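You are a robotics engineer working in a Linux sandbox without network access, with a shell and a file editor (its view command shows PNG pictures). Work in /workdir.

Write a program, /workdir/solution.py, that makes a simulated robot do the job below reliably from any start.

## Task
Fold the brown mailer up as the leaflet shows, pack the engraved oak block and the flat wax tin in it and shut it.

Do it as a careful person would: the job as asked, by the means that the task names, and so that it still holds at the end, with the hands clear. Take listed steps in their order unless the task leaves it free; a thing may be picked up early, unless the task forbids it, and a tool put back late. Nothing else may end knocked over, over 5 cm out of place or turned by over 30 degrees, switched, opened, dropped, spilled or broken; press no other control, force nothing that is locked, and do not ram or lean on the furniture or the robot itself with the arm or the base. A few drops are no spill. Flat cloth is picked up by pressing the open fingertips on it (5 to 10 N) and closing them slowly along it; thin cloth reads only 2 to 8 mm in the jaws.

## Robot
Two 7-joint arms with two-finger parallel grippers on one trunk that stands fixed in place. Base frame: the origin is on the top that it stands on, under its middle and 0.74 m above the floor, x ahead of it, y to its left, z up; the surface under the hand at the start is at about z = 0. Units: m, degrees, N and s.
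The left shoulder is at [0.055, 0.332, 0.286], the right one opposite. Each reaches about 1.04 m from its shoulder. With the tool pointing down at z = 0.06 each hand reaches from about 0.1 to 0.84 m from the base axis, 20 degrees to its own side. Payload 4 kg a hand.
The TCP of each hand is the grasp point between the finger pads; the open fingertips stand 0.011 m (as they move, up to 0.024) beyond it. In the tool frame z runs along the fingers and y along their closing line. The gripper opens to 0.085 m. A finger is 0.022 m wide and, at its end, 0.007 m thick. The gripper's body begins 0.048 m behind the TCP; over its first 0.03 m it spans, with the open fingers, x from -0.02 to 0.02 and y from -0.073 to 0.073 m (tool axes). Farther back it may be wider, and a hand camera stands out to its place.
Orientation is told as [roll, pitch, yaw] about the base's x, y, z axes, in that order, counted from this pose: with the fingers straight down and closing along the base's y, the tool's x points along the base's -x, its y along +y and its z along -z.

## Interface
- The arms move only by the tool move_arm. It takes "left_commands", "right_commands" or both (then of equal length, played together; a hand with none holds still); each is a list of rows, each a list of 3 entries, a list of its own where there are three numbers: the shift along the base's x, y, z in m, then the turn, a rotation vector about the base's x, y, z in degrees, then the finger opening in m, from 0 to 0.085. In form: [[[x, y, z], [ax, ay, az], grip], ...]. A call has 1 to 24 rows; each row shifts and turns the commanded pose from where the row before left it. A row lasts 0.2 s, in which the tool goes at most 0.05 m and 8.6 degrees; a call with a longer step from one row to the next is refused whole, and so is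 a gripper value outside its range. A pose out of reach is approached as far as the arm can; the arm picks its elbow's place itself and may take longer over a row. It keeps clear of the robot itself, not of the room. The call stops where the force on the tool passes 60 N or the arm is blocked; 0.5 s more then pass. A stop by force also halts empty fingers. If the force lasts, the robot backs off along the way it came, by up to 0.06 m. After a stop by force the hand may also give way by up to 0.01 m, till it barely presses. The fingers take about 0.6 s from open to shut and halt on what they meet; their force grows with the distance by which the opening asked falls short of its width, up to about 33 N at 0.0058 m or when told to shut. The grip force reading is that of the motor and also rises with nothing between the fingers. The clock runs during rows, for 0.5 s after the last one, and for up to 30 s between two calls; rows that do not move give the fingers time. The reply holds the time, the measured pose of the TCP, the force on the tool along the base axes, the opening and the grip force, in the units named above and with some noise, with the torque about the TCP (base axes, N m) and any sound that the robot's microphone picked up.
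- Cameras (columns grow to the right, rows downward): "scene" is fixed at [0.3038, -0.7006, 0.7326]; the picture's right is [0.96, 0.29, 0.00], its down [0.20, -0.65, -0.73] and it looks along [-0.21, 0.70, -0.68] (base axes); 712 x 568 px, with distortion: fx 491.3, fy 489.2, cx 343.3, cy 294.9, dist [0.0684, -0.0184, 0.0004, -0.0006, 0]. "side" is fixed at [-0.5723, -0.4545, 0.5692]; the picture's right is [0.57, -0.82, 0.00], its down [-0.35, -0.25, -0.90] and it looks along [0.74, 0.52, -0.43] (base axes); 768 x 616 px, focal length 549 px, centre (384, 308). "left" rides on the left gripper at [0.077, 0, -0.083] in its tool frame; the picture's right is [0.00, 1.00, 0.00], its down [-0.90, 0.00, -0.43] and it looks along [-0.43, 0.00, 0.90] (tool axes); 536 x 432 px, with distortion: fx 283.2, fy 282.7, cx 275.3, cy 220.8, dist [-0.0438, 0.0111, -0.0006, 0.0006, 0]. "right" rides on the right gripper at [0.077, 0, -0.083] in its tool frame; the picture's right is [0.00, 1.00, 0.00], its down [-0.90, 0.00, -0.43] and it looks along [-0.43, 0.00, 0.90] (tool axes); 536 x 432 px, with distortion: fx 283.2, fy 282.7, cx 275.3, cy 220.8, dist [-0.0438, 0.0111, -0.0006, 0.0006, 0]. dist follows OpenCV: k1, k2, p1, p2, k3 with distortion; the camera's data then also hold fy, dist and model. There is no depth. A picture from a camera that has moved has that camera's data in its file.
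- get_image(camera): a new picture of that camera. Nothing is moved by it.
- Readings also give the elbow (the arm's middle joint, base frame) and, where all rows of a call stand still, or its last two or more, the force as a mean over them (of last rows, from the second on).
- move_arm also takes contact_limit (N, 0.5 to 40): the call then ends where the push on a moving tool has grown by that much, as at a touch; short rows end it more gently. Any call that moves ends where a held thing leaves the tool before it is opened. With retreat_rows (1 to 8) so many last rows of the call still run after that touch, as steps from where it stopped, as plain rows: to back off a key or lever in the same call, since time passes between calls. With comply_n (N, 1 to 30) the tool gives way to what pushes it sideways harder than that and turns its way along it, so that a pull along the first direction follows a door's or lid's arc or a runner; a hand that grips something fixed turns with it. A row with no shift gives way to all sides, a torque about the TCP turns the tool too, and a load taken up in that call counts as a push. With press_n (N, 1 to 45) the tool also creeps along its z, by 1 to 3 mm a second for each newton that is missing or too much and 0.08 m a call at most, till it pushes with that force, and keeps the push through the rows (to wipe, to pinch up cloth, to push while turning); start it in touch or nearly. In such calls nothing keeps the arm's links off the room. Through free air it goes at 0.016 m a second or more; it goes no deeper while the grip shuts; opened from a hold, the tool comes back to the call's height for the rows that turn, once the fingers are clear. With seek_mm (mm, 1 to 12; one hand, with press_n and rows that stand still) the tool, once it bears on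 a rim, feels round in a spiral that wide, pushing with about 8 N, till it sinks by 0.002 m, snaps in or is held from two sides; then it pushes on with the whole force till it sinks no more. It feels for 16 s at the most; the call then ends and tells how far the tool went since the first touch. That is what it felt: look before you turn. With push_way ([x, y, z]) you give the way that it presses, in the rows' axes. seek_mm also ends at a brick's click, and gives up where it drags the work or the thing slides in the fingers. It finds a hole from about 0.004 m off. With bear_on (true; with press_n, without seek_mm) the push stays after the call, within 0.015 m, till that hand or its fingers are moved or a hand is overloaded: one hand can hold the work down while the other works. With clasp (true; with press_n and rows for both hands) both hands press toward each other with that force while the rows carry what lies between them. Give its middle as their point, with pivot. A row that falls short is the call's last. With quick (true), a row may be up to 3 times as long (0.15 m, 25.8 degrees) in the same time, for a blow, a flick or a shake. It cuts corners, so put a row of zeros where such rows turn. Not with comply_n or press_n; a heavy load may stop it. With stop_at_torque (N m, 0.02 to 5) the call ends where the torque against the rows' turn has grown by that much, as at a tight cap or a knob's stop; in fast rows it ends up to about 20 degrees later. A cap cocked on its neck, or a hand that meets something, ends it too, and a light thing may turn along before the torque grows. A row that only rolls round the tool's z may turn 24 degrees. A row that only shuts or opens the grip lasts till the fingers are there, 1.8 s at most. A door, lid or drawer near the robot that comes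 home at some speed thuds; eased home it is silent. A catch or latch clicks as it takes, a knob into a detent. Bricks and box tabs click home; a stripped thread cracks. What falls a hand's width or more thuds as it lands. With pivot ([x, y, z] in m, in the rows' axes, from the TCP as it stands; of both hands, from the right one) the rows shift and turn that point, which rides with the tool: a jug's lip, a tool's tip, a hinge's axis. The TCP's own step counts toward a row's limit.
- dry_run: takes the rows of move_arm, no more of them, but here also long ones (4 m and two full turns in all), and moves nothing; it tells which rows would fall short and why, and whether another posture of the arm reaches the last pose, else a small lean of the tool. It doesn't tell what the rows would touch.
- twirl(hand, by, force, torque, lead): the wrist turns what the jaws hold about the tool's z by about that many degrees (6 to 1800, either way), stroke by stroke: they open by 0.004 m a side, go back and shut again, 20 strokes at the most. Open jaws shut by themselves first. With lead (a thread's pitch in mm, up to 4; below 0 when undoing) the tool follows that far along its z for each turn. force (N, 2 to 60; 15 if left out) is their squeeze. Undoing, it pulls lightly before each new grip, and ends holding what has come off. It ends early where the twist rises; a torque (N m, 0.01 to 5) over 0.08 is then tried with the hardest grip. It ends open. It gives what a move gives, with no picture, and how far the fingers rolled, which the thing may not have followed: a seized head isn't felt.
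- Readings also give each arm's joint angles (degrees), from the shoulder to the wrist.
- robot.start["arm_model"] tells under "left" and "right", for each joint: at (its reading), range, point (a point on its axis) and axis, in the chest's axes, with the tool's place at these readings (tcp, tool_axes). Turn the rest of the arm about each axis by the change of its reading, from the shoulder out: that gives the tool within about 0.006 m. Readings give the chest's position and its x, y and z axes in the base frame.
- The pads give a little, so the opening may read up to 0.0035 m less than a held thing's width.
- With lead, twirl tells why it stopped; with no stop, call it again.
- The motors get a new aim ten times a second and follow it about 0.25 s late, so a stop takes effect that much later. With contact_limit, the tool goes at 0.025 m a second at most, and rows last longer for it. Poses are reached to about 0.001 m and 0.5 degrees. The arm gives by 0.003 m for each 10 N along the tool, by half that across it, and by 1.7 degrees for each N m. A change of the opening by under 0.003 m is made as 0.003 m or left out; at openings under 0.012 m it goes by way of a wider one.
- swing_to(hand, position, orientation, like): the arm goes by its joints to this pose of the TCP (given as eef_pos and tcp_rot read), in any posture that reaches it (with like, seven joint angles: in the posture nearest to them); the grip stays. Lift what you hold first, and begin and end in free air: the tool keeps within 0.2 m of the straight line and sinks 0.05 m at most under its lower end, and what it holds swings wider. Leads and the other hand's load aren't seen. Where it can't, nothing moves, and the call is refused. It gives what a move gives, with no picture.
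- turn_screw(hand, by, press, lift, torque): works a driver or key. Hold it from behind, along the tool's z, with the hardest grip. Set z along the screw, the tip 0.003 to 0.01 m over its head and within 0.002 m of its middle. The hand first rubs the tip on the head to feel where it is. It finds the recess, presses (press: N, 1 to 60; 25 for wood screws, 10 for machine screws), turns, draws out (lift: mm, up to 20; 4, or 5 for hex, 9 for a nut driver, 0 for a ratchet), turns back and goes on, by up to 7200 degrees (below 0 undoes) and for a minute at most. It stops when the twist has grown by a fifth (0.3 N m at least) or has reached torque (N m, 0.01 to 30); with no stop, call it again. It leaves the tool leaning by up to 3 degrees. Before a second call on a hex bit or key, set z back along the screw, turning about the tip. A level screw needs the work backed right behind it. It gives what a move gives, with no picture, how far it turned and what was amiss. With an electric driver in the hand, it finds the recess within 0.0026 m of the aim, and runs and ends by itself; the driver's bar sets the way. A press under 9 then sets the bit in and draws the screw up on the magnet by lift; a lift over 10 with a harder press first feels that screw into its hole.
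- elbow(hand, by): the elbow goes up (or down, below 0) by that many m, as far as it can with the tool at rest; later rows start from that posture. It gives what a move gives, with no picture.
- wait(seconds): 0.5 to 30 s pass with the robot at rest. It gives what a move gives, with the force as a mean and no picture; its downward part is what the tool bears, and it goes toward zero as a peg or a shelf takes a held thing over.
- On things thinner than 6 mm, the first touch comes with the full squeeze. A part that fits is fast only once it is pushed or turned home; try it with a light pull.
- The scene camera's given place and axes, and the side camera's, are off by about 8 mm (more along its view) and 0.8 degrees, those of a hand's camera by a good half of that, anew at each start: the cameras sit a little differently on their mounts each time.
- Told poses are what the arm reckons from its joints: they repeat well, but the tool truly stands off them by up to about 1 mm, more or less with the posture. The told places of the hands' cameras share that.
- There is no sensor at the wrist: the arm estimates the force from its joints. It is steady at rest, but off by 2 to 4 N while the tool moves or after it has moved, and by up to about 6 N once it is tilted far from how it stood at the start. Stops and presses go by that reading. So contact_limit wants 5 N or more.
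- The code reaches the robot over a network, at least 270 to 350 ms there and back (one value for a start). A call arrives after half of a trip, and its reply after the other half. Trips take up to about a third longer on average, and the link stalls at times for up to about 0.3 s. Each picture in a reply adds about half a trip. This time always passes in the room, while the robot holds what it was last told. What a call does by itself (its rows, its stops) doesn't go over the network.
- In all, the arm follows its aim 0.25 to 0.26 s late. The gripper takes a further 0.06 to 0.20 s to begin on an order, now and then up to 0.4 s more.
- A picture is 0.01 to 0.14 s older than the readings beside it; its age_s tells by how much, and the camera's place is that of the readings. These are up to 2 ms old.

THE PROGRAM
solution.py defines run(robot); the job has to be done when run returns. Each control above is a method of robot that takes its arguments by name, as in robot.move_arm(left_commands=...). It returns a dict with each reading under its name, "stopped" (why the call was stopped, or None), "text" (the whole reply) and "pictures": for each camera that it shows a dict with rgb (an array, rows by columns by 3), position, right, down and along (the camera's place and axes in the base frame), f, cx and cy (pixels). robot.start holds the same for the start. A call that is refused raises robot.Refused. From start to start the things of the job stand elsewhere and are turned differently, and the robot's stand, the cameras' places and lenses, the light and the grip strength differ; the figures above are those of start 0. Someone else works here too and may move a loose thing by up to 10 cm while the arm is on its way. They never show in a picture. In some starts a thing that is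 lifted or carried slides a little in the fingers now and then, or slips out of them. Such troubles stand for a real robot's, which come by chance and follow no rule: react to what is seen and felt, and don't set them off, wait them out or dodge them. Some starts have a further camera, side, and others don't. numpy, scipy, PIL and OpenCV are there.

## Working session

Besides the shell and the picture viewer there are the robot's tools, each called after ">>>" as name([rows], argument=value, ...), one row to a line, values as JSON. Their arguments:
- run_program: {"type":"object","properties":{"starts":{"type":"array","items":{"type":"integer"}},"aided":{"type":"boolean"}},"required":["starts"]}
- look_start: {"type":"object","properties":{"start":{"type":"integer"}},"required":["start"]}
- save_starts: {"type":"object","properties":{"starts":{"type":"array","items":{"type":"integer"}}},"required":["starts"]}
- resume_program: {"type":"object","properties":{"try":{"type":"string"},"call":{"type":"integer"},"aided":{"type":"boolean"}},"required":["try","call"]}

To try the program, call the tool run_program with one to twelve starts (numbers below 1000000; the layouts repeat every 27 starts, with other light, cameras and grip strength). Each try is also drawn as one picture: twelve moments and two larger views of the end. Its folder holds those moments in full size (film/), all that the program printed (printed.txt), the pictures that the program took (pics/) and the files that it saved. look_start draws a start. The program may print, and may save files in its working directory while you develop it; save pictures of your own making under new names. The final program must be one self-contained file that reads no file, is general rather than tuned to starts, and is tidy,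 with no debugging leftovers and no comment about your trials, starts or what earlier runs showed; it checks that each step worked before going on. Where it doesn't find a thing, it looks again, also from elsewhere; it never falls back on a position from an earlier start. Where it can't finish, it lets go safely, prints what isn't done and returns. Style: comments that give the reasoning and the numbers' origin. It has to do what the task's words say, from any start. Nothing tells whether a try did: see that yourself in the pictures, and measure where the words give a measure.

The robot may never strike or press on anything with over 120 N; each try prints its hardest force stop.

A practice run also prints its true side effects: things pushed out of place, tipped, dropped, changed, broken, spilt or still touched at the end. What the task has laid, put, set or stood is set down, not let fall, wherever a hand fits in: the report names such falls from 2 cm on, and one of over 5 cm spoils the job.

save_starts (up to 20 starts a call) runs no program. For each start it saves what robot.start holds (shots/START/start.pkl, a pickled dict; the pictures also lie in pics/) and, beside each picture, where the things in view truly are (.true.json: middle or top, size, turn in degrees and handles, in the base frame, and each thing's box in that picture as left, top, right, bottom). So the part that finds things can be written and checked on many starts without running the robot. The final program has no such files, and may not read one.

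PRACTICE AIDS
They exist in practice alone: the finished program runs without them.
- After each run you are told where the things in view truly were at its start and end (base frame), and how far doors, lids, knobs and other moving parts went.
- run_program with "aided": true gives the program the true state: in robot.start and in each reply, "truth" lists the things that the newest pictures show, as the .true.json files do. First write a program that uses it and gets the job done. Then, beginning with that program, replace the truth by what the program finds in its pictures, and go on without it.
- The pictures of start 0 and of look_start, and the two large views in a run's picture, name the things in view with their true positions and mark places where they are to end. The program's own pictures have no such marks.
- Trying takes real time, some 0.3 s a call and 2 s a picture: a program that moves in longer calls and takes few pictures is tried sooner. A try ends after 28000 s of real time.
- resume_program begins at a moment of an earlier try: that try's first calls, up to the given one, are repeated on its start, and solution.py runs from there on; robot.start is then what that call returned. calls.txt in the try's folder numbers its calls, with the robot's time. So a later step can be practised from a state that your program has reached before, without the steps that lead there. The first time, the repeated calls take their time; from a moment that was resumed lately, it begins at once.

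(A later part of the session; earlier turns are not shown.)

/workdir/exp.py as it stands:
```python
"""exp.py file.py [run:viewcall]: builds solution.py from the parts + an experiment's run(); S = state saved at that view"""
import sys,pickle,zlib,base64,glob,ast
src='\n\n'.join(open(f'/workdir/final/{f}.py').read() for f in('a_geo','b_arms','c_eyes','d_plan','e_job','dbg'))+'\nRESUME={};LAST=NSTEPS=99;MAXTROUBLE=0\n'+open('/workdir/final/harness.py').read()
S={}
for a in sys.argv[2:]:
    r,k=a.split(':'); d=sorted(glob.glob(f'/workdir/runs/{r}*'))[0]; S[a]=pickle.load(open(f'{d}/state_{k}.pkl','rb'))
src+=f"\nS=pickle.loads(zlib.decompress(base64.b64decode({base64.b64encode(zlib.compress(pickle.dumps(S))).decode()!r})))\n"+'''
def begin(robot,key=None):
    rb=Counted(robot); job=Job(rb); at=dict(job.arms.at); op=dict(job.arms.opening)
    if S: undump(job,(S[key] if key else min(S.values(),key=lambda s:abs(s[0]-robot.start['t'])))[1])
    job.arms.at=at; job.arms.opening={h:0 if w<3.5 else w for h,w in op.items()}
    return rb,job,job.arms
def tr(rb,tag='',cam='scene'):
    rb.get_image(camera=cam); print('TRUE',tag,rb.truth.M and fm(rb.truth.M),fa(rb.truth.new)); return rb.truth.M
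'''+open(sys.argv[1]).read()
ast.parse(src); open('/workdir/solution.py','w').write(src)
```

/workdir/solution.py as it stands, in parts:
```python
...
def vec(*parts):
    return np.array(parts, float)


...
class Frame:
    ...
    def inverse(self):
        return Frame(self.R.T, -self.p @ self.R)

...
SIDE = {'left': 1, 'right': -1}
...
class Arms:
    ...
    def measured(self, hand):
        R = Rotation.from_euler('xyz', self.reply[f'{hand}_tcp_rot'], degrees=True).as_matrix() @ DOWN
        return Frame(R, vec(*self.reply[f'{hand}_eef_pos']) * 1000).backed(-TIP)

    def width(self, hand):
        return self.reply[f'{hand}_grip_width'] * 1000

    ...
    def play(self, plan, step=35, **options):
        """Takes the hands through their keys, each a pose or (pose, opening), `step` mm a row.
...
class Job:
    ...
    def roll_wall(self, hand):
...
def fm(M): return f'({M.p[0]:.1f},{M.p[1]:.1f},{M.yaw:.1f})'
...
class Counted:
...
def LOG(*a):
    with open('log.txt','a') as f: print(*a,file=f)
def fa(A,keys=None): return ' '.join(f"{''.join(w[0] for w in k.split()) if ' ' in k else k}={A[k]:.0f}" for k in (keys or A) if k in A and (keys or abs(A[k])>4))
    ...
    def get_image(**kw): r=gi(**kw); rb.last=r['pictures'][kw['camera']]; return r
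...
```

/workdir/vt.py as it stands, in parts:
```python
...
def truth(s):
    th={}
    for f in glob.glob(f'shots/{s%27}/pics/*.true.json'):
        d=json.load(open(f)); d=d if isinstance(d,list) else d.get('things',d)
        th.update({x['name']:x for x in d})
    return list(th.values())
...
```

>>> resume_program(try="051_start0", call=104, aided=true)

```text
start 0: the program ran to its end; ended at 332 s after 9 calls; force stops 0; side effects: sample mailer is still touched; picture: runs/052_start0/film.png
truly, at the start (base frame, m): brown mailer middle [0.201, 0.155, 0.002], turned -99.0 degrees; engraved oak block middle [0.17, 0.595, 0.01], turned 96.0 degrees; brown mailer inside top [0.205, 0.154, 0.003], turned -99.0 degrees; flat wax tin middle [0.037, -0.109, 0.01], turned -10.0 degrees; brown mailer right lid wing middle [0.37, 0.01, 0.002], turned to 0.0 degrees (shut 90.0, open 0.0); brown mailer lid middle [0.388, 0.126, 0.002], turned to -0.0 degrees (shut 90.0, open 0.0); brown mailer right back ear middle [0.274, 0.014, 0.002], turned to 0.0 degrees (shut 90.0, open 0.0); brown mailer back wall middle [0.296, 0.14, 0.002], turned to -0.0 degrees (shut 90.0, open 0.0); brown mailer tuck flap middle [0.476, 0.112, 0.002], turned to -0.0 degrees (shut 90.0, open 0.0); brown mailer left lid wing middle [0.406, 0.241, 0.002], turned to 0.0 degrees (shut 90.0, open 0.0); brown mailer right outer wall middle [0.18, 0.019, 0.002], turned to 0.0 degrees (shut 90.0, open 0.0); brown mailer right wall top middle [0.175, -0.017, 0.002], turned to 0.0 degrees (shut 90.0, open 0.0); brown mailer left back ear middle [0.314, 0.266, 0.002], turned to 0.0 degrees (shut 90.0, open 0.0); brown mailer right inner wall middle [0.169, -0.053, 0.002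], turned to 0.0 degrees (shut 90.0, open 0.0); mailer leaflet middle [0.431, -0.262, 0.133], turned -95.0 degrees; brown mailer left outer wall middle [0.223, 0.29, 0.002], turned to 0.0 degrees (shut 90.0, open 0.0)
truly, at the end (base frame, m): brown mailer middle [0.146, 0.13, 0.002], turned -63.0 degrees; engraved oak block middle [0.17, 0.595, 0.01], turned 96.0 degrees; brown mailer inside top [0.149, 0.132, 0.003], turned -63.0 degrees; flat wax tin middle [-0.036, -0.217, 0.01], turned -10.0 degrees; brown mailer front wall middle [0.083, 0.098, 0.034], turned to 75.1 degrees (shut 90.0, open 0.0); brown mailer tuck flap middle [0.393, 0.257, 0.002], turned to -0.0 degrees (shut 90.0, open 0.0); brown mailer left front ear middle [0.026, 0.212, 0.033], turned to -0.1 degrees (shut 90.0, open 0.0); brown mailer left outer wall middle [0.083, 0.252, 0.002], turned to 0.0 degrees (shut 90.0, open 0.0); brown mailer back wall middle [0.231, 0.173, 0.002], turned to -0.0 degrees (shut 90.0, open 0.0); brown mailer lid middle [0.314, 0.216, 0.002], turned to 0.3 degrees (shut 90.0, open 0.0); brown mailer right front ear middle [0.142, -0.015, 0.033], turned to -0.0 degrees (shut 90.0, open 0.0); brown mailer left wall top middle [0.067, 0.285, 0.002], turned to -0.0 degrees (shut 90.0, open 0.0); brown mailer right outer wall middle [0.208, 0.008, 0.002], turned to 0.0 degrees (shut 90.0, open 0.0); brown mailer left back ear middle [0.171, 0.286, 0.002], turned to 0.1 degrees (shut 90.0, open 0.0); brown mailer left lid wing middle [0.261, 0.32, 0.002], turned to 0.1 degrees (shut 90.0, open 0.0); brown mailer right back ear middle [0.287, 0.059, 0.002], turned to 0.0 degrees (shut 90.0, open 0.0)
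truly, parts that move: brown mailer right lid wing turns from 90 (shut) to 0 (open) degrees: 0 at the start, 0 to 0 on the way, 0 at the end; brown mailer lid turns from 90 (shut) to 0 (open) degrees: -0 at the start, -0 to 0.4 on the way, 0.3 at the end; brown mailer right back ear turns from 90 (shut) to 0 (open) degrees: 0 at the start, 0 to 0 on the way, 0 at the end; brown mailer back wall turns from 90 (shut) to 0 (open) degrees: -0 at the start, -0 to 0.3 on the way, -0 at the end; brown mailer tuck flap turns from 90 (shut) to 0 (open) degrees: -0 at the start, -0 to -0 on the way, -0 at the end; brown mailer left lid wing turns from 90 (shut) to 0 (open) degrees: 0 at the start, 0 to 0.1 on the way, 0.1 at the end; brown mailer right outer wall turns from 90 (shut) to 0 (open) degrees: 0 at the start, 0 to 0.3 on the way, 0 at the end; brown mailer right wall top turns from 90 (shut) to 0 (open) degrees: 0 at the start, 0 to 0 on the way, 0 at the end
TRUE  (149.0,132.0,27.0) front=75
after lower l 323.9 [331.5  18.2   0.1] F [-0.9 -1.1  1.3] g 0.0 q [3, 37, -1, 120, 2, 23, 146] stopped in row 4 (left hand): the force on the tool changed by as much as was asked; the commanded pose now lies on the row's line, as far along as the tool got
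 r 323.9 [-26.1  18.1   5.5] F [-0.5 -0.6  1.9] g 0.0 q [94, 41, 4, 109, 21, 26, 97] stopped in row 4 (left hand): the force on the tool changed by as much as was asked; the commanded pose now lies on the row's line, as far along as the tool got
 l 326.2 [318.   17.5   0. ] F [ 5.2 -1.4  2.9] g 0.0 q [5, 36, -1, 122, 2, 22, 145] 
 r 326.2 [-25.7  18.3   5.5] F [-0.3 -0.1  1.6] g 0.0 q [94, 41, 4, 109, 21, 26, 97] 
TRUE  (147.0,131.0,27.0) front=75
 l 327.8 [316.1  18.2   2.9] F [ 1.7 -1.1 -0.5] g 0.0 q [5, 36, -1, 122, 2, 22, 145] 
TRUE  (146.0,130.0,27.0) front=75
 l 329.4 [316.5  17.9   7.6] F [ 0.4 -1.8 -0.5] g 0.0 q [5, 35, -2, 122, 2, 23, 145] 
TRUE  (146.0,130.0,27.0) front=75
 l 331.3 [316.   18.1  20.7] F [ 0.  -1.5 -1. ] g 0.0 q [4, 33, -2, 122, 2, 25, 145] 
TRUE  (146.0,130.0,27.0) front=75
```

```bash
cd /workdir && sed -n '96,110p;136,150p;232,250p' runs/051_start13/calls.txt | tr '\n' ';'; ls runs/051_start13/film runs/051_start13/pics | head -30; tail -22 runs/024_start0/solution.py | cut -c1-250; cut -c1-190 runs/024_start0/printed.txt
```

```text
96 287.2 s swing_to;97 288.9 s move_arm;98 300.3 s swing_to;99 300.6 s get_image;100 302.6 s move_arm;101 304.9 s swing_to;102 307.5 s swing_to;103 310.2 s move_arm;104 315.9 s move_arm;105 317.1 s move_arm;106 318.9 s move_arm;107 320.8 s move_arm;108 324.1 s swing_to;109 325.8 s move_arm;110 329.2 s swing_to;136 407.5 s move_arm;137 408.9 s move_arm;138 410.6 s move_arm;139 413.0 s swing_to;140 415.6 s swing_to;141 418.2 s move_arm;142 423.9 s move_arm;143 425.1 s move_arm;144 431.0 s wait;145 436.6 s move_arm;146 438.1 s move_arm;147 440.7 s swing_to;148 442.4 s move_arm;149 444.7 s swing_to;150 446.4 s move_arm;232 663.1 s get_image;233 665.6 s move_arm;234 672.2 s swing_to;235 673.9 s move_arm;236 675.5 s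 move_arm;237 677.4 s move_arm;238 679.0 s move_arm;239 684.9 s move_arm;240 686.0 s move_arm;241 687.0 s move_arm;242 688.1 s move_arm;243 689.6 s move_arm;244 690.9 s move_arm;245 692.5 s move_arm;246 694.0 s move_arm;247 695.0 s move_arm;248 696.6 s move_arm;249 699.5 s wait;250 700.8 s move_arm;runs/051_start13/film:
00_0s.png
01_29s.png
02_68s.png
03_93s.png
04_124s.png
05_158s.png
06_212s.png
07_284s.png
08_355s.png
09_446s.png
10_590s.png
11_701s.png

runs/051_start13/pics:
000_left.json
000_left.png
000_right.json
000_right.png
000_scene.json
000_scene.png
000_side.json
000_side.png
006_left.json
006_left.png
007_right.json
007_right.png
011_left.json
011_left.png
013_right.json
            s.M=flat(*(B-A@turn([0,0,yaw])[:2,:2].T).mean(0),yaw)
        if pr: print('TRUE',tag,(s.M.p[:2],round(s.M.yaw),'z',m['centre'][2],'tilt',m['tilt']) if m else None,' '.join(f'{k}={v:.0f}' for k,v in sorted(new.items()) if abs(v)>1))
        return s.M
    def __call__(s,tag='',cam='scene',pr=True): return s.take(s.rig.robot.get_image(camera=cam)['truth'],tag,pr)
def st(rig,M,h,tag=''):
    r=rig.last; T=rig.measured(h)
    ex=[l[:140] for l in r['text'].split('\n') if not l.startswith(('t:','left_','right_','chest','stopped')) and 'joints allow' not in l]
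    print(tag,h[0],r['t'],M.inv(T.p),'F',M.R.T@rig.force(h),'g',round(rig.width(h),1),'q',[round(x) for x in r[h+'_joint angles']],r['stopped'] or '',ex or '')
def behind(ang,name,uv,R,gap=0):
    """fingertip centre that touches the outside of a panel at its flat position uv"""
    F=panel_frames(ang)[name]; n=-F.R[:,2]
    a,b=n@R[:,0],n@R[:,1]
    return F((*uv,0))+n*gap+R[:,0]*11*np.clip(a*4,-1,1)+R[:,1]*7*np.clip(b*4,-1,1)
def run(robot):
    r=Rig(robot); T=Truth(r); M=flat(160,135.8,24); h='left'
    r.sync(h); R=aim(35,0,0)
    r.path(h,M,[((275,0,60),aim(10,0,0)),((235,0,20),aim(22,0,0)),((200,0,12),R)],step=25); st(r,M,h); T('in','scene')
    r.path(h,M,[((180,0,12),),((150,0,26),),((120,0,36),)],step=12); st(r,M,h); T('in','scene')
    K=[(behind({'back':a},'back',(61.4+52,0),R),) for a in range(55,136,10)]
    r.path(h,M,K[:4],step=12); st(r,M,h); T('85','scene')
    r.path(h,M,K[4:],step=12); st(r,M,h); st(r,M,'right'); robot.wait(seconds=4); T('135','scene')
    r.path(h,M,K[-2:3:-1]+[((120,0,45),),((170,0,45),)],step=15); robot.wait(seconds=1); T('free','scene')
 l 117.6 [200.1  -0.4  12.5] F [-0.8 -1.6 -1.9] g 0.0 q [8, 48, 5, 104, -22, 61, -11]  
TRUE in (array([160. , 135.8]), 24, 'z', 0.002, 'tilt', 0) back=31 front=76 lid=26 tuck=1
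 l 120.6 [120.2  -0.6  35.7] F [ 0.2 -2.3 -1.4] g 0.0 q [12, 41, 3, 118, -25, 54, -12]  
TRUE in (array([160., 136.]), 24, 'z', 0.002, 'tilt', 0) back=44 front=76 lid=32 tuck=1
 l 123.1 [78.  -0.7 46.5] F [ 3.3 -3.  -1.9] g 0.0 q [14, 38, 1, 124, -28, 50, -14]  
TRUE 85 (array([160., 136.]), 24, 'z', 0.002, 'tilt', 0) back=83 front=76 lid=26 tuck=1
 l 125.7 [39.  -0.9 36.5] F [13.2 -0.3  2.4] g 0.0 q [18, 38, -1, 130, -33, 44, -12]  
 r 125.7 [-25.1   0.1   4.3] F [-2.8 -6.5 19.5] g 0.0 q [81, 41, -7, 108, 24, 29, 97]  
TRUE 135 (array([159.4, 135.8]), 24, 'z', 0.002, 'tilt', 0) back=129 front=76 lid=-34 tuck=-1
TRUE free (array([159.4, 135.8]), 24, 'z', 0.002, 'tilt', 0) back=68 front=76 lid=-8 tuck=-1
```

View /workdir/runs/051_start13/film.png

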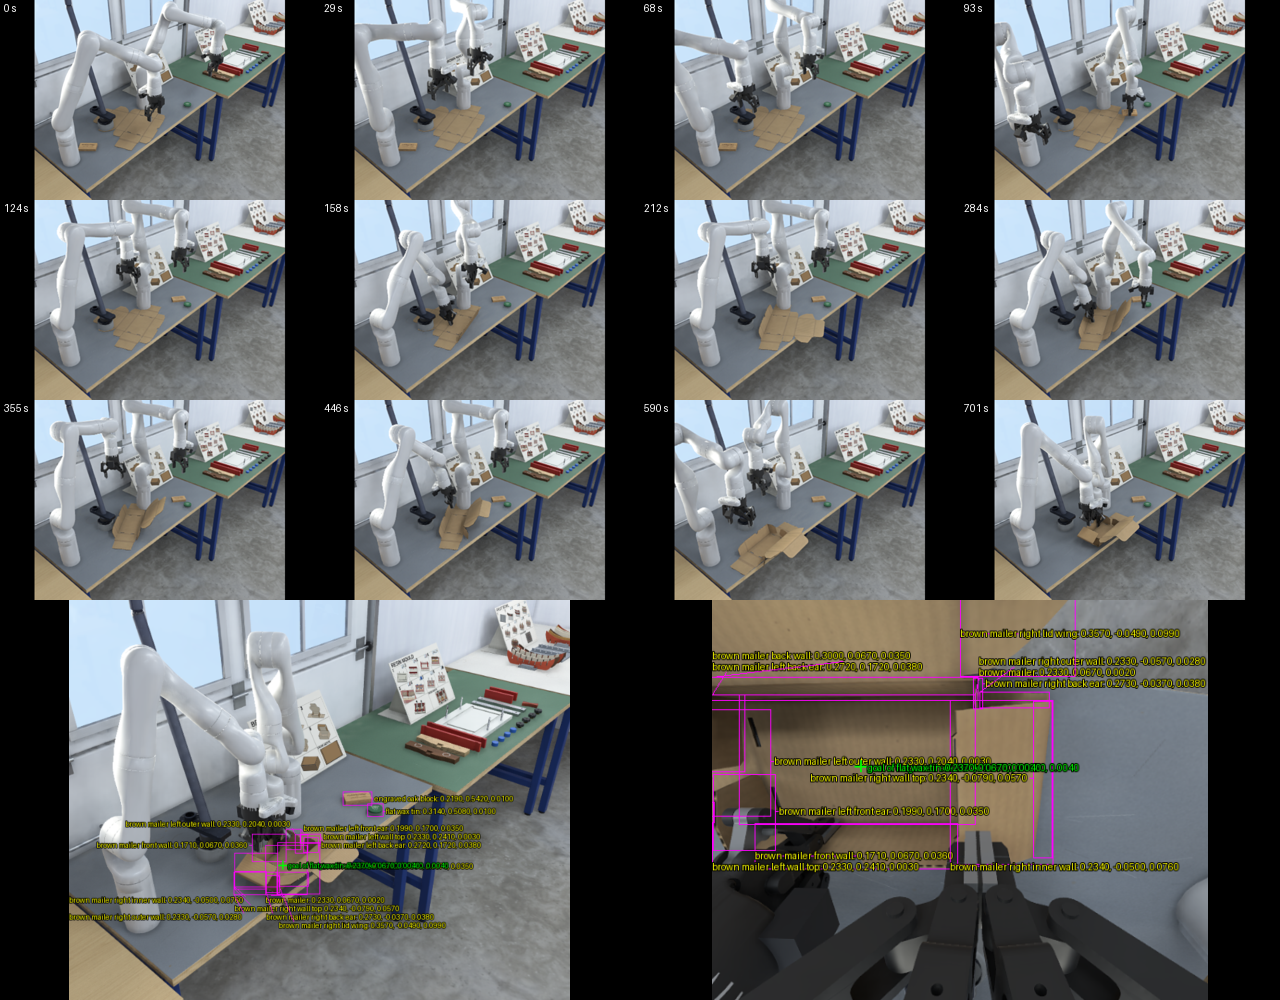

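```bash
cd /workdir && ls -d runs/03* | tr '\n' ' '; awk '/^def run/,0' runs/032_start0/solution.py | cut -c1-240; cut -c1-230 runs/032_start0/printed.txt | tail -32; grep -n "def roll\|def side_wall\|def wall" -A26 src/moves.py | cut -c1-220 | head -60
```

```text
runs/030_start0 runs/031_start0 runs/032_start0 runs/033_start0 runs/034_start0 runs/035_start0 runs/036_start0 runs/037_start0 runs/038_start0 runs/039_start0 def run(robot):
    r=Rig(robot); T=Truth(r); M=stand(1,232,66)
    r.go('left',M,(0,101,90)); seat(r,T,'left',M,1)
    r.transit('left',WORLD,(300,250,150),aim(0,0,60),high=150)
    G=M.inverse()@r.at['right']; M=carry(r,'right',G,stand(-1,205,30))
    let_go(r,'right',M,1); r.transit('right',WORLD,(260,-160,150),aim(0,0,-60),0,high=150); M=T('released','scene'); T('','left')
    G=pinch_front(r,'left',M,-1); st(r,M,'left')
    ears(r,T,-1,G); settle(r,'right'); M=side_wall(r,T,-1,G); seat(r,T,'right',M,-1)
    r.transit('right',WORLD,(260,-160,150),aim(0,0,-60),0,high=150); T('end','scene'); robot.wait(seconds=1)
TRUE released (array([205.,  30.]), 0, 'z', 0.002, 'tilt', 0) bearL=90 bearR=-39 innerL=98 lid=-42 outerL=90 topL=81
TRUE  (array([205.,  30.]), 0, 'z', 0.002, 'tilt', 0) bearR=-39 innerL=98 lid=-42 outerL=90 topL=81
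 l 284.8 [-61.3  44.7   6.4] F [ 1.  -0.7  1.3] g 2.9 28 q [88, 31, 22, 140, -46, 16, -115]  
 r 289.7 [ -88.8 -143.8   90.3] F [-0.1 -1.  -0.6] g 0.0 24 q [108, 14, 37, 139, -15, 31, -89]  
TRUE  (array([205.8,  54. ]), 0, 'z', 0.002, 'tilt', 0) back=88 bearR=-39 fearL=90 front=90 innerL=98 lid=-42 outerL=90 topL=81
 r 294.2 [-26.3 -71.4  33. ] F [ 0.9 -0.6  0.4] g 0.0 25 q [63, 26, -1, 138, -44, 6, -52]  
TRUE 140 (array([205.6,  54. ]), 0, 'z', 0.002, 'tilt', 0) back=88 bearL=90 bearR=-39 fearL=90 fearR=145 front=90 innerL=98 outerL=90 topL=81
TRUE free (array([205.6,  54. ]), 0, 'z', 0.002, 'tilt', 0) back=88 bearL=90 bearR=-39 fearL=90 fearR=84 front=90 innerL=98 outerL=90 topL=81
 r 307.1 [ 129.7 -121.3   16.6] F [ 0.7 -0.4  0.4] g 0.0 25 q [29, 47, 27, 142, -101, 60, -5]  
TRUE hook (array([190.8,  50.2]), 0, 'z', 0.002, 'tilt', 0) back=88 bearL=90 bearR=-39 fearL=90 fearR=84 front=90 innerL=98 outerL=90 topL=81
 r 310.5 [  19.3 -112.9   31.7] F [ 2.2 -0.7 -0.9] g 0.0 24 q [41, 30, 6, 140, -88, 24, -11]  
TRUE 90 (array([232.6,  66.8]), 0, 'z', 0.003, 'tilt', 1) bearL=90 bearR=87 fearL=90 fearR=84 front=90 innerL=98 outerL=90 topL=81 wingR=-2
 r 313.0 [ 28.  -69.2  32.1] F [ 0.2 -2.7  0.5] g 0.0 25 q [68, 31, 22, 129, -58, 22, -57]  
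TRUE 140 (array([233.4,  66.8]), 0, 'z', 0.003, 'tilt', 1) back=91 bearL=90 bearR=147 fearL=90 fearR=84 front=90 innerL=98 outerL=90 topL=81 wingR=-1
TRUE free (array([232.8,  66. ]), 0, 'z', 0.003, 'tilt', 1) back=91 bearL=90 bearR=86 fearR=84 front=90 innerL=98 outerL=90 topL=81 wingR=-1
like [ 39.  13.   0. 127.   0.  40. -99.] [27.0, 14.1, -14.8, 126.5, -15.5, 42.0, -89.0]
 r 329.2 [  -8.2 -280.5   11.5] F [-0.2  1.7  1.4] g 0.0 24 q [-19, 43, -10, 140, -44, 29, -21]  
 r 332.9 [  -8.2 -242.8    9.2] F [-0.6 -0.3 -1.1] g 0.0 25 q [-15, 45, -16, 141, -52, 24, -22]  
TRUE under (array([238.2,  66. ]), 0, 'z', 0.04, 'tilt', 1) back=91 bearR=86 fearR=84 front=90 innerL=98 lid=-40 outerL=90 topL=82
 r 335.1 [  -9.9 -222.6   30.1] F [ 0.9 -0.5 -1.1] g 0.0 25 q [-12, 40, -19, 141, -49, 25, -20]  
TRUE down (array([233.4,  65.6]), 0, 'z', 0.003, 'tilt', 1) back=91 bearR=86 fearR=84 front=90 innerL=98 innerR=8 lid=-40 outerL=90 outerR=16 topL=82 topR=9 wingR=-1
 r 339.4 [ -0.1 -81.  104.4] F [-0.8 -3.6  0.2] g 20.0 0 q [12, 22, -35, 135, -36, 16, -11]  
TRUE (90, 23, 22) (array([232.8,  66.6]), 0, 'z', 0.002, 'tilt', 0) back=91 bearR=90 fearR=90 front=90 innerL=98 innerR=12 lid=-40 outerL=90 outerR=90 topL=82 topR=28 wingR=-1
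 r 342.4 [ -0.1 -84.9  29.6] F [0.1 2.3 2.2] g 44.9 1 q [33, 31, -22, 136, -40, 2, -10]  
TRUE (91, 70, 68) (array([233.2,  66. ]), 0, 'z', 0.002, 'tilt', 0) back=91 bearR=90 fearL=90 fearR=90 front=90 innerL=98 innerR=36 outerL=90 outerR=89 topL=82 topR=98 wingR=-1
 r 351.5 [   0.2 -100.4    9.8] F [0.9 1.6 2.4] g 9.2 26 q [71, 34, 15, 127, -22, 22, -38]  
TRUE pinched (array([232.2,  65. ]), 0, 'z', 0.002, 'tilt', 0) back=91 bearR=90 fearR=90 front=90 innerL=98 innerR=109 lid=-41 outerL=90 outerR=90 topL=82 topR=71 wingR=-1
TRUE free (array([232.2,  65.2]), 0, 'z', 0.002, 'tilt', 0) back=91 bearR=90 fearR=90 front=90 innerL=98 innerR=101 lid=-41 outerL=90 outerR=90 topL=82 topR=78 wingR=-1
 r 360.3 [  0.1 -96.8  70.6] F [ 0.9 -0.7 11.4] g 0.0 23 q [76, 25, 22, 124, -16, 34, -43]  ['heard: click, click']
TRUE seat (array([232.4,  65.2]), 0, 'z', 0.002, 'tilt', 0) back=91 bearR=90 fearL=90 fearR=90 front=90 innerL=98 innerR=98 outerL=90 outerR=90 topL=82 topR=81 wingR=-1
TRUE seated (array([232.2,  65. ]), 0, 'z', 0.002, 'tilt', 0) back=91 bearR=90 fearR=90 front=90 innerL=98 innerR=98 lid=-41 outerL=90 outerR=90 topL=82 topR=81 wingR=-1
TRUE end (array([232.2,  65.2]), 0, 'z', 0.002, 'tilt', 0) back=90 bearR=90 fearR=90 front=90 innerL=98 innerR=98 lid=-41 outerL=90 outerR=90 topL=82 topR=81 wingR=-1
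10:def wall_key(a,t,i,lu,lv,cam,g,b=38,u=-10):
11-    """left-side hand pose whose inner finger rides on the inner wall"""
12-    F=panel_frames(dict(outerL=a,topL=t,innerL=i))['innerL']; R=aim(lu,lv,cam); d=a+t+i
13-    up=unit(np.cross(R[:,2],[1,0,0])); up*=-np.sign(up[1])
14-    thick=abs(up@R[:,0])*11+abs(up@R[:,1])*7
15-    if d<90-lv: at,side,s=66.5,thick+4*abs(up@R[:,1]),66.5-b-7
16-    elif d<180-lv: at,side,s=b+7,thick,0
17-    else: at,side,s=b,0,0
18-    return F((u,177+at,0))-up*(side+g/2)-R[:,2]*(tip_len(g)-24-s),R
19-def pinch_front(r,h,M,s,v=-45,z=6):
20-    """hand h grips the front wall on the side away from s"""
21-    P=lambda u,z:sided(s,(u,v,z),aim(0,0,-90))
22-    r.transit(h,M,P(-68,95).p,P(0,0).R,55,high=130)
23-    r.path(h,M,[(P(-66,40).p,),(P(-61.4,z).p,)]); r.grip(h,0)
24-    return M.inverse()@r.at[h]
25-def hand(r,h,M,s,keys,**kw):
26-    return r.play({h:[(M@sided(s,k[:3],aim(*k[3:6])),k[6] if len(k)>6 else None) for k in keys]},**kw)
27-def stand(s,x,y): return flat(x,-s*y,0)
28-def carry(r,h,G,N): r.play({h:[(N@G,0)]},step=15,swing=4); return N
29-def let_go(r,h,M,s):
30-    r.grip(h,40); p=M.inv(r.at[h].p); r.go(h,M,(p[0]-4,p[1],100))
31-def ears(r,T,s,G):
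32-    h='left' if s>0 else 'right'; o=OTHER[h]; n='L' if s>0 else 'R'
33-    M=carry(r,o,G,stand(s,205,54))
34-    P=sided(s,(-88,144,90),aim(0,0,30)); r.transit(h,M,P.p,P.R,0); st(r,M,h); T('',h)
35-    K=[(-86,144,32,0,0,30),(-76,144,32,0,0,30),(-54,145,32,0,0,30),(-30,131,32,0,0,30),(-17,113,32,0,6,30),(-15,93,32,0,9,30),(-26,71,32,0,12,30)]
36-    hand(r,h,M,s,K,step=15); st(r,M,h); r.robot.wait(seconds=4); T('140',h)
--
60:def side_wall(r,T,s,G):
61-    h='left' if s>0 else 'right'; o=OTHER[h]; M=carry(r,o,G,stand(s,232,66)); H=r.at[o]
62-    P=sided(s,(-8,280,12),aim(20,32,80)); r.transit(h,M,P.p,P.R,0,high=130); st(r,M,h)
63-    r.play({o:[(Frame(H.R,H.p+vec(6,0,38)),0)]},step=10)
64-    hand(r,h,M,s,[(-8,270,9,20,32,80),(-8,243,9,20,32,80)],step=10); st(r,M,h); T('under',h)
65-    K=[sided(s,*wall_key(*k,u=0)) for k in WALL]
66-    r.play({o:[(H,0)],h:[(M@K[1],0)]},step=10); st(r,M,h); T('down',h)
67-    def part(i,j): r.play({h:[(M@K[k],WALL[k][6]) for k in range(i,j)]},step=14); st(r,M,h); T(str(WALL[j-1][:3]),h)
68-    for i,j in((2,7),(7,11)): part(i,j)
69-    hand(r,h,M,s,[(0,86,10,0,4,0,42)],step=10)
70-    for g in(30,24,18,0): hand(r,h,M,s,[(0,106-max(g,10)/2,9,0,0,0,g)])
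71-    st(r,M,h); T('pinched',h)
72-    r.grip(h,40); r.go(h,M,(0,s*101,90)); T('free',h)
73-    return M
74-def seat(r,T,h,M,s):
75-    r.grip(h,0); hand(r,h,M,s,[(0,98,76,0,0,0)]); hand(r,h,M,s,[(0,98,66,0,0,0)],step=3); st(r,M,h); r.robot.wait(seconds=2); T('seat',h)
76-    hand(r,h,M,s,[(0,98,100,0,0,0)]); T('seated',h)
77-TRAY=dict(front=90,back=90)
78-def raise_lid(r,T,s,G):
79-    h='left' if s>0 else 'right'; M=carry(r,OTHER[h],G,flat(232,0,0))
80-    key=lambda e:(61.4+180*cosd(e)+11,50,68.5+180*sind(e)-22,0,0,0)
81-    P=sided(s,(205,50,260),aim(0,0,0)); r.transit(h,M,P.p,P.R,0,high=260)
82-    hand(r,h,M,s,[(205,50,180,0,0,0)]+[key(e) for e in(49,60,70,80,90,97,104)],step=15); st(r,M,h); r.robot.wait(seconds=2); T('pushed','scene')
83-    hand(r,h,M,s,[key(90),(120,50,240,0,0,0),(120,110,270,0,0,20)],step=20); T('free','scene')
84-    return M
85-def pack(r,T,h,M,xy,cam,width,goal,cam1):
86-    R=aim(0,0,cam)
```

```bash
cd /workdir && python3 - <<'EOF'
s=open('exp.py').read()
s=s.replace("""'''+open(sys.argv[1]).read()""","""def trace(rb,job,cams=('scene',),every=1,only=None):
    a=job.arms; play=a.play; n=[0]
    def play2(plan,step=35,**o):
        N=len(next(iter(plan.values()))); ok=True
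        for i in range(0,N,every):
            ok=play({h:k[i:i+every] for h,k in plan.items()},step,**o); n[0]+=1; new={}
            rep=a.reply
            for c in cams: r=rb.get_image(camera=c); new.update(rb.truth.new); cv2.imwrite(f'k{n[0]:02d}_{c}.png',np.uint8(r['pictures'][c]['rgb'])[...,::-1])
            M=rb.truth.M or job.box
            LOG(n[0],f'c{rb.n}',*[f"{h[0]}{np.round(M.inverse()(a.measured(h).p)).astype(int)} F{np.round(M.R.T@vec(*rep[h+'_force'])).astype(int)} g{a.width(h):.0f}" for h in SIDE if a.at[h].p[2]<270],fm(M),fa(new,[k for k in sorted(new) if abs(new[k])>2 and (not only or any(x in k for x in only))] or ['-']))
            if not ok: break
        return ok
    a.play=play2
'''+open(sys.argv[1]).read()""")
open('exp.py','w').write(s)
EOF
cat > x1.py <<'EOF'
def run(robot):
    rb,job,a=begin(robot); trace(rb,job,('scene','right'),only=('right','back','front'))
    try: job.roll_wall('right')
    except Trouble as e: print(e)
EOF
python3 exp.py x1.py 051_start13:5; cp solution.py /tmp/s1.py
```

```text
(no output)
```

>>> resume_program(try="051_start13", call=227, aided=true)

```text
start 13: the program ran to its end; ended at 742 s after 87 calls; force stops 1, the hardest at 60 N; side effects: sample mailer front is still touched; picture: runs/053_start13/film.png
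truly, at the start (base frame, m): brown mailer middle [0.171, 0.139, 0.002], turned 103.0 degrees; engraved oak block middle [0.059, -0.208, 0.01], turned 34.0 degrees; brown mailer inside top [0.167, 0.139, 0.003], turned 103.0 degrees; flat wax tin middle [0.314, 0.508, 0.01], turned 35.0 degrees; brown mailer left front ear middle [0.292, 0.037, 0.002], turned to -0.0 degrees (shut 90.0, open 0.0); brown mailer left wall top middle [0.211, -0.03, 0.002], turned to 0.0 degrees (shut 90.0, open 0.0); brown mailer left outer wall middle [0.203, 0.006, 0.002], turned to 0.0 degrees (shut 90.0, open 0.0); brown mailer left inner wall middle [0.22, -0.065, 0.002], turned to 0.0 degrees (shut 90.0, open 0.0); brown mailer front wall middle [0.263, 0.162, 0.002], turned to 0.0 degrees (shut 90.0, open 0.0); brown mailer left back ear middle [0.109, -0.006, 0.002], turned to 0.0 degrees (shut 90.0, open 0.0); brown mailer right front ear middle [0.232, 0.285, 0.002], turned to -0.0 degrees (shut 90.0, open 0.0); brown mailer back wall middle [0.078, 0.117, 0.002], turned to -0.0 degrees (shut 90.0, open 0.0); brown mailer right outer wall middle [0.139, 0.273, 0.002], turned to 0.0 degrees (shut 90.0, open 0.0); brown mailer left lid wing middle [0.014, -0.018, 0.002], turned to 0.0 degrees (shut 90.0, open 0.0); brown mailer right wall top middle [0.13, 0.309, 0.002], turned to 0.0 degrees (shut 90.0, open 0.0)
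truly, at the end (base frame, m): brown mailer middle [0.233, 0.068, 0.002], turned -90.0 degrees; engraved oak block middle [0.219, 0.542, 0.01], turned 45.0 degrees; brown mailer inside top [0.237, 0.068, 0.004], turned -90.0 degrees; flat wax tin middle [0.314, 0.508, 0.01], turned 35.0 degrees; brown mailer front wall middle [0.171, 0.068, 0.036], turned to 89.9 degrees (shut 90.0, open 0.0); brown mailer left front ear middle [0.199, 0.17, 0.034], turned to 85.0 degrees (shut 90.0, open 0.0); brown mailer right inner wall middle [0.233, -0.048, 0.074], turned to 71.2 degrees (shut 90.0, open 0.0); brown mailer right wall top middle [0.232, -0.078, 0.058], turned to 35.6 degrees (shut 90.0, open 0.0); brown mailer left outer wall middle [0.233, 0.205, 0.002], turned to 0.7 degrees (shut 90.0, open 0.0); brown mailer left back ear middle [0.272, 0.172, 0.037], turned to 80.5 degrees (shut 90.0, open 0.0); brown mailer right back ear middle [0.271, -0.036, 0.038], turned to 81.3 degrees (shut 90.0, open 0.0); brown mailer right front ear middle [0.199, -0.033, 0.035], turned to 86.9 degrees (shut 90.0, open 0.0); brown mailer right outer wall middle [0.232, -0.057, 0.029], turned to 50.8 degrees (shut 90.0, open 0.0); brown mailer right lid wing middle [0.353, -0.049, 0.102], turned to 0.0 degrees (shut 90.0, open 0.0); brown mailer back wall middle [0.299, 0.068, 0.035], turned to 82.9 degrees (shut 90.0, open 0.0); brown mailer left wall top middle [0.234, 0.242, 0.002], turned to 0.1 degrees (shut 90.0, open 0.0)
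truly, parts that move: brown mailer left front ear turns from 90 (shut) to 0 (open) degrees: -0 at the start, -0 to 148 on the way, 85 at the end; brown mailer left wall top turns from 90 (shut) to 0 (open) degrees: 0 at the start, -0.2 to 0.1 on the way, 0.1 at the end; brown mailer left outer wall turns from 90 (shut) to 0 (open) degrees: 0 at the start, 0 to 1.1 on the way, 0.7 at the end; brown mailer left inner wall turns from 90 (shut) to 0 (open) degrees: 0 at the start, -0.2 to 0 on the way, -0.1 at the end; brown mailer front wall turns from 90 (shut) to 0 (open) degrees: 0 at the start, 0 to 131.8 on the way, 89.9 at the end; brown mailer left back ear turns from 90 (shut) to 0 (open) degrees: 0 at the start, -73.5 to 142.5 on the way, 80.5 at the end; brown mailer right front ear turns from 90 (shut) to 0 (open) degrees: -0 at the start, -0 to 144.4 on the way, 86.9 at the end; brown mailer back wall turns from 90 (shut) to 0 (open) degrees: -0 at the start, -0.1 to 159.7 on the way, 82.9 at the end
its tabs did not click home
```

```bash
cd /workdir; cat runs/053_start13/log.txt | cut -c1-200
```

```text
1 c3 l[-61  44   6] F[ 2 -2  4] g3 r[  -2 -132  170] F[0 0 0] g85 (233.2,67.8,0.0) back=77 front=90 lbe=81 lfe=85 rbe=78 rfe=83
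2 c10 l[-61  44   6] F[ 2 -2  4] g3 r[  -1 -132  170] F[-1  1  1] g0 (233.2,67.8,0.0) back=77 front=90 lbe=81 lfe=85 rbe=78 rfe=83
3 c14 l[-61  44   6] F[ 2 -2  4] g3 r[ -11 -281   12] F[0 2 0] g0 (233.2,67.8,0.0) back=77 front=90 lbe=81 lfe=85 rbe=78 rfe=83
4 c17 l[-58  43  44] F[ 0 -1  1] g3 r[ -13 -282   12] F[0 2 0] g0 (235.8,68.0,0.0) back=77 front=72 lbe=81 lfe=85 rbe=78 rfe=83
5 c20 l[-58  43  44] F[ 0 -1  0] g3 r[ -12 -272    9] F[1 0 0] g0 (235.8,68.0,0.0) back=77 front=72 lbe=81 lfe=85 rbe=78 rfe=83
6 c23 l[-59  43  44] F[0 0 2] g3 r[ -12 -247    9] F[ 0 -2 -2] g0 (235.4,69.4,0.0) back=77 front=72 lbe=81 lfe=85 rbe=78 rfe=83
7 c26 l[-61  43   7] F[1 0 5] g3 r[ -15 -225   30] F[-1  0 -2] g0 (233.6,68.8,1.0) back=77 front=90 lbe=81 lfe=85 rbe=78 rfe=83 ri=8 ro=16 rt=9
8 c29 l[-62  43   7] F[-1  1  4] g3 r[ -11 -203   62] F[ 1 -1 -3] g0 (233.4,68.0,0.0) back=77 front=89 lbe=81 lfe=85 rbe=78 rfe=84 ri=9 ro=33 rt=10
9 c32 l[-62  43   7] F[0 0 4] g3 r[  -1 -176   86] F[ 0  0 -2] g0 (233.4,68.2,0.0) back=77 front=89 lbe=81 lfe=85 rbe=78 rfe=86 ri=7 ro=51 rt=7
10 c35 l[-61  43   7] F[0 0 3] g3 r[  -1 -145  105] F[ 0  0 -2] g0 (232.8,68.0,0.0) back=76 front=90 lbe=81 lfe=85 rbe=83 rfe=88 ri=5 ro=70 rt=6
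11 c38 l[-62  43   7] F[1 0 3] g3 r[  -1 -110  112] F[ 0  0 -2] g0 (233.2,68.0,0.0) back=76 front=90 lbe=81 lfe=85 rbe=89 rfe=89 ri=4 ro=87 rt=5
12 c41 l[-61  44   6] F[1 1 2] g3 r[ -3 -84 105] F[ 0 -2  1] g20 (232.8,68.8,1.0) back=76 front=90 lbe=81 lfe=85 rbe=92 rfe=90 ri=13 ro=90 rt=25
13 c44 l[-61  44   6] F[ 1 -1  3] g3 r[ -4 -81  80] F[-1  2  3] g51 (233.8,68.6,1.0) back=77 front=90 lbe=81 lfe=85 rbe=95 rfe=90 ri=13 ro=90 rt=51
14 c47 l[-62  43   6] F[ 1 -2  2] g3 r[ -2 -81  54] F[-1  2  3] g66 (233.4,68.4,0.0) back=78 front=90 lbe=81 lfe=85 rbe=97 rfe=90 ri=20 ro=89 rt=69
15 c50 l[-61  43   6] F[ 1 -3  0] g3 r[  0 -83  37] F[0 2 3] g58 (232.8,68.4,0.0) back=78 front=90 lbe=81 lfe=85 rbe=94 rfe=90 ri=62 ro=90 rt=57
16 c53 l[-61  44   6] F[ 0 -3  0] g3 r[ -1 -87  31] F[-1  2  3] g45 (232.8,67.8,0.0) back=78 front=90 lbe=81 lfe=85 rbe=89 rfe=90 ri=85 ro=88 rt=53
17 c56 l[-61  44   6] F[ 0 -3  0] g3 r[ -1 -85  11] F[-1  2  2] g43 (232.8,66.4,0.0) back=79 front=90 lbe=81 lfe=85 rbe=89 rfe=90 ri=102 ro=89 rt=48
18 c59 l[-62  43   6] F[-1 -4  2] g3 r[  0 -90  10] F[-1  4  1] g33 (232.8,65.8,-1.0) back=80 front=90 lbe=81 lfe=85 rbe=89 rfe=90 ri=112 ro=90 rt=47
19 c62 l[-62  43   7] F[ 0 -3  3] g3 r[  0 -92   9] F[-1  5  0] g26 (233.2,65.2,-1.0) back=81 front=90 lbe=81 lfe=85 rbe=90 rfe=90 ri=114 ro=90 rt=51
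20 c65 l[-61  44   7] F[ 0 -4  4] g3 r[ -1 -97   9] F[-1  3 -1] g17 (232.8,66.2,0.0) back=82 front=90 lbe=80 lfe=85 rbe=90 rfe=90 ri=121 ro=90 rt=53
21 c68 l[-62  43   7] F[ 0 -4  6] g3 r[   0 -100    9] F[-2  3 -1] g9 (232.8,65.8,-1.0) back=82 front=90 lbe=80 lfe=85 rbe=90 rfe=90 ri=121 ro=90 rt=58
22 c71 l[-61  44   7] F[ 0 -2  4] g3 r[  -1 -102    8] F[-1  2 -2] g40 (232.6,67.0,0.0) back=82 front=90 lbe=80 lfe=85 rbe=90 rfe=90 ri=115 ro=90 rt=52
23 c74 l[-61  44   6] F[-1 -1  2] g3 r[  -1 -103   91] F[0 1 0] g40 (232.8,68.0,0.0) back=82 front=90 lbe=80 lfe=85 rbe=81 rfe=87 ri=71 ro=51 rt=35
24 c77 l[-61  44   6] F[-1 -1  2] g3 r[  -1 -103   90] F[0 1 0] g0 (232.8,68.0,0.0) back=82 front=90 lbe=80 lfe=85 rbe=81 rfe=87 ri=71 ro=51 rt=35
25 c80 l[-61  44   6] F[-1 -1  2] g3 r[  -1 -100   76] F[-2  0  1] g0 (232.8,68.0,0.0) back=82 front=90 lbe=80 lfe=85 rbe=80 rfe=87 ri=78 ro=50 rt=38
26 c83 l[-61  44   6] F[-1 -1  0] g3 r[ -1 -98  72] F[-3  1 15] g0 (232.6,68.4,0.0) back=82 front=90 lbe=80 lfe=85 rbe=84 rfe=87 ri=78 ro=52 rt=38
27 c87 l[-61  44   6] F[-1 -1  2] g3 r[  -1 -100  131] F[-1  1 -1] g0 (232.6,68.0,0.0) back=83 front=90 lbe=80 lfe=85 rbe=81 rfe=87 ri=71 ro=51 rt=36
```

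```bash
cd /workdir && for r in 025 026 027 028 029 030 031; do echo "## $r"; head -1 runs/${r}_start0/calls.txt; grep TRUE runs/${r}_start0/printed.txt | sed 's/(array//; s/, .z.*tilt., [0-9]*)//' | cut -c1-150 | awk 'NR<=4 || NR%3==0'; done | head -70; awk '/^def run/,0' runs/025_start0/solution.py | cut -c1-220
```

```text
## 025
1 3.3 s move_arm
TRUE 145 ([156. , 134.8]), 24 back=136 bearL=-4 bearR=-4 front=76 lid=-49 tuck=-1
TRUE 155 ([154.6, 134.6]), 24 back=144 bearL=-20 bearR=-20 front=76 lid=-61 tuck=-1
TRUE 165 ([154.6, 134.6]), 24 back=148 bearL=-32 bearR=-32 front=76 lid=-67 tuck=-1
TRUE 172 ([154.6, 134.6]), 24 back=159 bearL=-70 bearR=-70 front=76 lid=-80 tuck=-1
TRUE free ([154.4, 134.6]), 24 back=88 bearL=-41 bearR=-41 front=76 lid=-42 tuck=-1
## 026
1 3.3 s move_arm
TRUE free ([154.6, 134.6]), 24 back=87 bearL=-41 bearR=-41 front=76 lid=-42 tuck=-1
TRUE pinched ([156.4, 135.8]), 24 back=85 bearR=-41 front=90 lid=-42 tuck=-1
TRUE moved ([205.8, -47.6]), 0 back=82 bearL=-39 bearR=-41 front=89 lid=-45
TRUE 90 ([205.8, -48.4]), 0 back=82 bearL=-39 bearR=-41 fearL=92 front=89
TRUE free ([205.6, -48.6]), 0 back=82 bearL=-39 bearR=-41 fearL=82 front=89
TRUE 90 ([207.8, -53.6]), -2 back=92 bearL=80 bearR=-41 fearL=82 front=89 wingL=14
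## 027
1 3.3 s move_arm
TRUE free ([154.6, 134.6]), 24 back=87 bearL=-41 bearR=-41 front=76 lid=-42 tuck=-1
TRUE pinched ([155.6, 134.6]), 24 back=84 bearR=-41 front=90 lid=-43 tuck=-1
TRUE moved ([203.4,  54.8]), 0 back=82 bearL=-40 bearR=-41 front=76 lid=-44
TRUE pinched ([206.8,  54.8]), 0 back=82 bearL=-40 bearR=-40 front=90 lid=-44
TRUE 140 ([204.6,  54. ]), 0 back=82 bearL=-39 bearR=-39 fearR=146 front=90
TRUE 90 ([226. ,  70.2]), -1 back=137 bearR=-2 fearR=85 front=91 lid=-41 outerR=-2 wingR=-2
TRUE moved ([205.4, -37.8]), 0 back=86 bearL=-39 bearR=-13 fearR=85 front=76 lid=-40
TRUE 140 ([205.2, -53.6]), 0 back=82 bearL=-39 bearR=-13 fearL=144 fearR=85 front=90
TRUE 90 ([228.4, -80.8]), -3 back=111 bearL=42 bearR=-13 fearL=84 fearR=85 front=91 innerL=4 outerL=-18 outerR=4 topL=10 wingL=-19
TRUE end ([232.6, -68. ]), 0 back=88 bearL=11 bearR=-13 fearL=84 fearR=85 front=90 innerL=1 outerL=-8 outerR=3 topL=1 wingL=8
## 028
1 3.3 s move_arm
TRUE free ([154.6, 134.6]), 24 back=87 bearL=-41 bearR=-41 front=76 lid=-42 tuck=-1
TRUE pinched ([154. , 134.2]), 24 back=84 bearR=-41 front=90 lid=-43 tuck=-1
TRUE  ([205.2, -53.8]), 0 back=82 bearL=-40 bearR=-40 front=89
TRUE 140 ([204.8, -53.8]), 0 back=82 bearL=-40 bearR=-40 fearL=145 front=89
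TRUE hook ([189.8, -49. ]), 0 back=82 bearL=-40 fearL=85 front=89 lid=-44
TRUE free ([232.4, -66.6]), 0 back=82 bearL=84 bearR=-40 fearL=85 front=90
TRUE (40, 10, 8) ([232.2, -62.8]), 0 back=83 bearL=84 bearR=-36 fearL=85 front=90
TRUE (91, 70, 68) ([233.6, -63. ]), -1 back=87 bearL=82 fearL=86 front=90 lid=-45
TRUE pinched ([233.6, -63.4]), -1 back=84 bearL=86 fearL=92 front=90 lid=-45
## 029
1 3.3 s move_arm
TRUE touch ([231.8, -67. ]), 0 back=82 bearL=84 bearR=-40 fearL=85 front=90
TRUE 12 ([231.2, -68.2]), 0 back=82 bearL=84 bearR=-40 fearL=85 front=90 innerL=6 outerL=5 topL=7
TRUE 35 ([231.8, -67. ]), 0 back=82 bearL=84 bearR=-39 fearL=85 front=90 innerL=-2 topL=9
TRUE free ([231.8, -66.2]), 0 back=82 bearL=84 bearR=-39 fearL=85 front=90 innerL=-2 topL=9
TRUE (45, 17, 16) ([231.8, -66.8]), 0 back=82 bearL=84 bearR=-39 fearL=85 front=90 innerL=-2 topL=8
TRUE (91, 70, 68) ([231.8, -66.4]), 0 back=82 bearL=84 fearL=85 front=90 innerL=-2 lid=-44 topL=8
TRUE pinched ([231.8, -66.2]), 0 back=82 bearL=90 bearR=-39 fearL=90 front=90 innerL=-2 topL=8
## 030
1 3.3 s move_arm
TRUE pitched ([235.8, -65. ]), 0 back=92 bearL=84 bearR=-39 fearL=85 front=75
TRUE  ([235.8, -65. ]), 0 back=92 bearL=84 bearR=-39 fearL=85 front=75
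TRUE under ([235.6, -65.8]), 0 back=92 bearL=84 bearR=-39 fearL=85 front=74
TRUE down ([232.8, -65.6]), -1 back=86 bearL=84 bearR=-39 fearL=85 front=89 innerL=4 outerL=8 topL=5
TRUE (90, 23, 22) ([232.4, -65.6]), 0 back=85 bearL=90 fearL=90 front=90 innerL=13 lid=-41 outerL=90 topL=28
TRUE (91, 80, 78) ([232.2, -65.2]), 0 back=86 bearL=90 fearL=90 front=89 innerL=55 lid=-42 outerL=90 topL=98
TRUE free ([232.2, -65.2]), 0 back=85 bearL=84 fearL=86 front=89 innerL=44 lid=-42 outerL=50 topL=56
## 031
1 3.3 s move_arm
TRUE open ([232.2, -65.2]), 0 back=86 bearL=89 fearL=90 front=89 innerL=46 lid=-42 outerL=89 topL=95
TRUE deep ([232.2, -65. ]), 0 back=86 bearL=90 fearL=90 front=89 innerL=56 lid=-42 outerL=89 topL=98
TRUE 30 ([232.2, -65.8]), 0 back=86 bearL=90 bearR=-39 fearL=90 front=89 innerL=70 outerL=89 topL=91
TRUE 24 ([232.2, -65.4]), 0 back=86 bearL=89 bearR=-39 fearL=90 front=89 innerL=84 outerL=89 topL=83
TRUE 0 ([232.2, -65.2]), 0 back=86 bearL=90 bearR=-39 fearL=90 front=89 innerL=107 outerL=90 topL=73
def run(robot):
    r=Rig(robot); T=Truth(r); M=flat(159.4,135.8,24); h='left'
    R=aim(35,0,0); r.at[h]=M@Frame(R,behind({'back':135},'back',(61.4+52,0),R))
    for a in (145,155,165,172):
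        r.go(h,M,behind({'back':a},'back',(61.4+52,0),R),R,step=4); st(r,M,h); st(r,M,'right'); T(str(a),'scene')
        if T.ang['back']>152: break
    robot.wait(seconds=5); T('held','scene')
    K=[(behind({'back':a},'back',(61.4+52,0),R),) for a in range(150,70,-10)]
    r.path(h,M,K+[((120,0,45),),((170,0,45),)],step=15); robot.wait(seconds=1); T('free','scene'); T('free',h)
```

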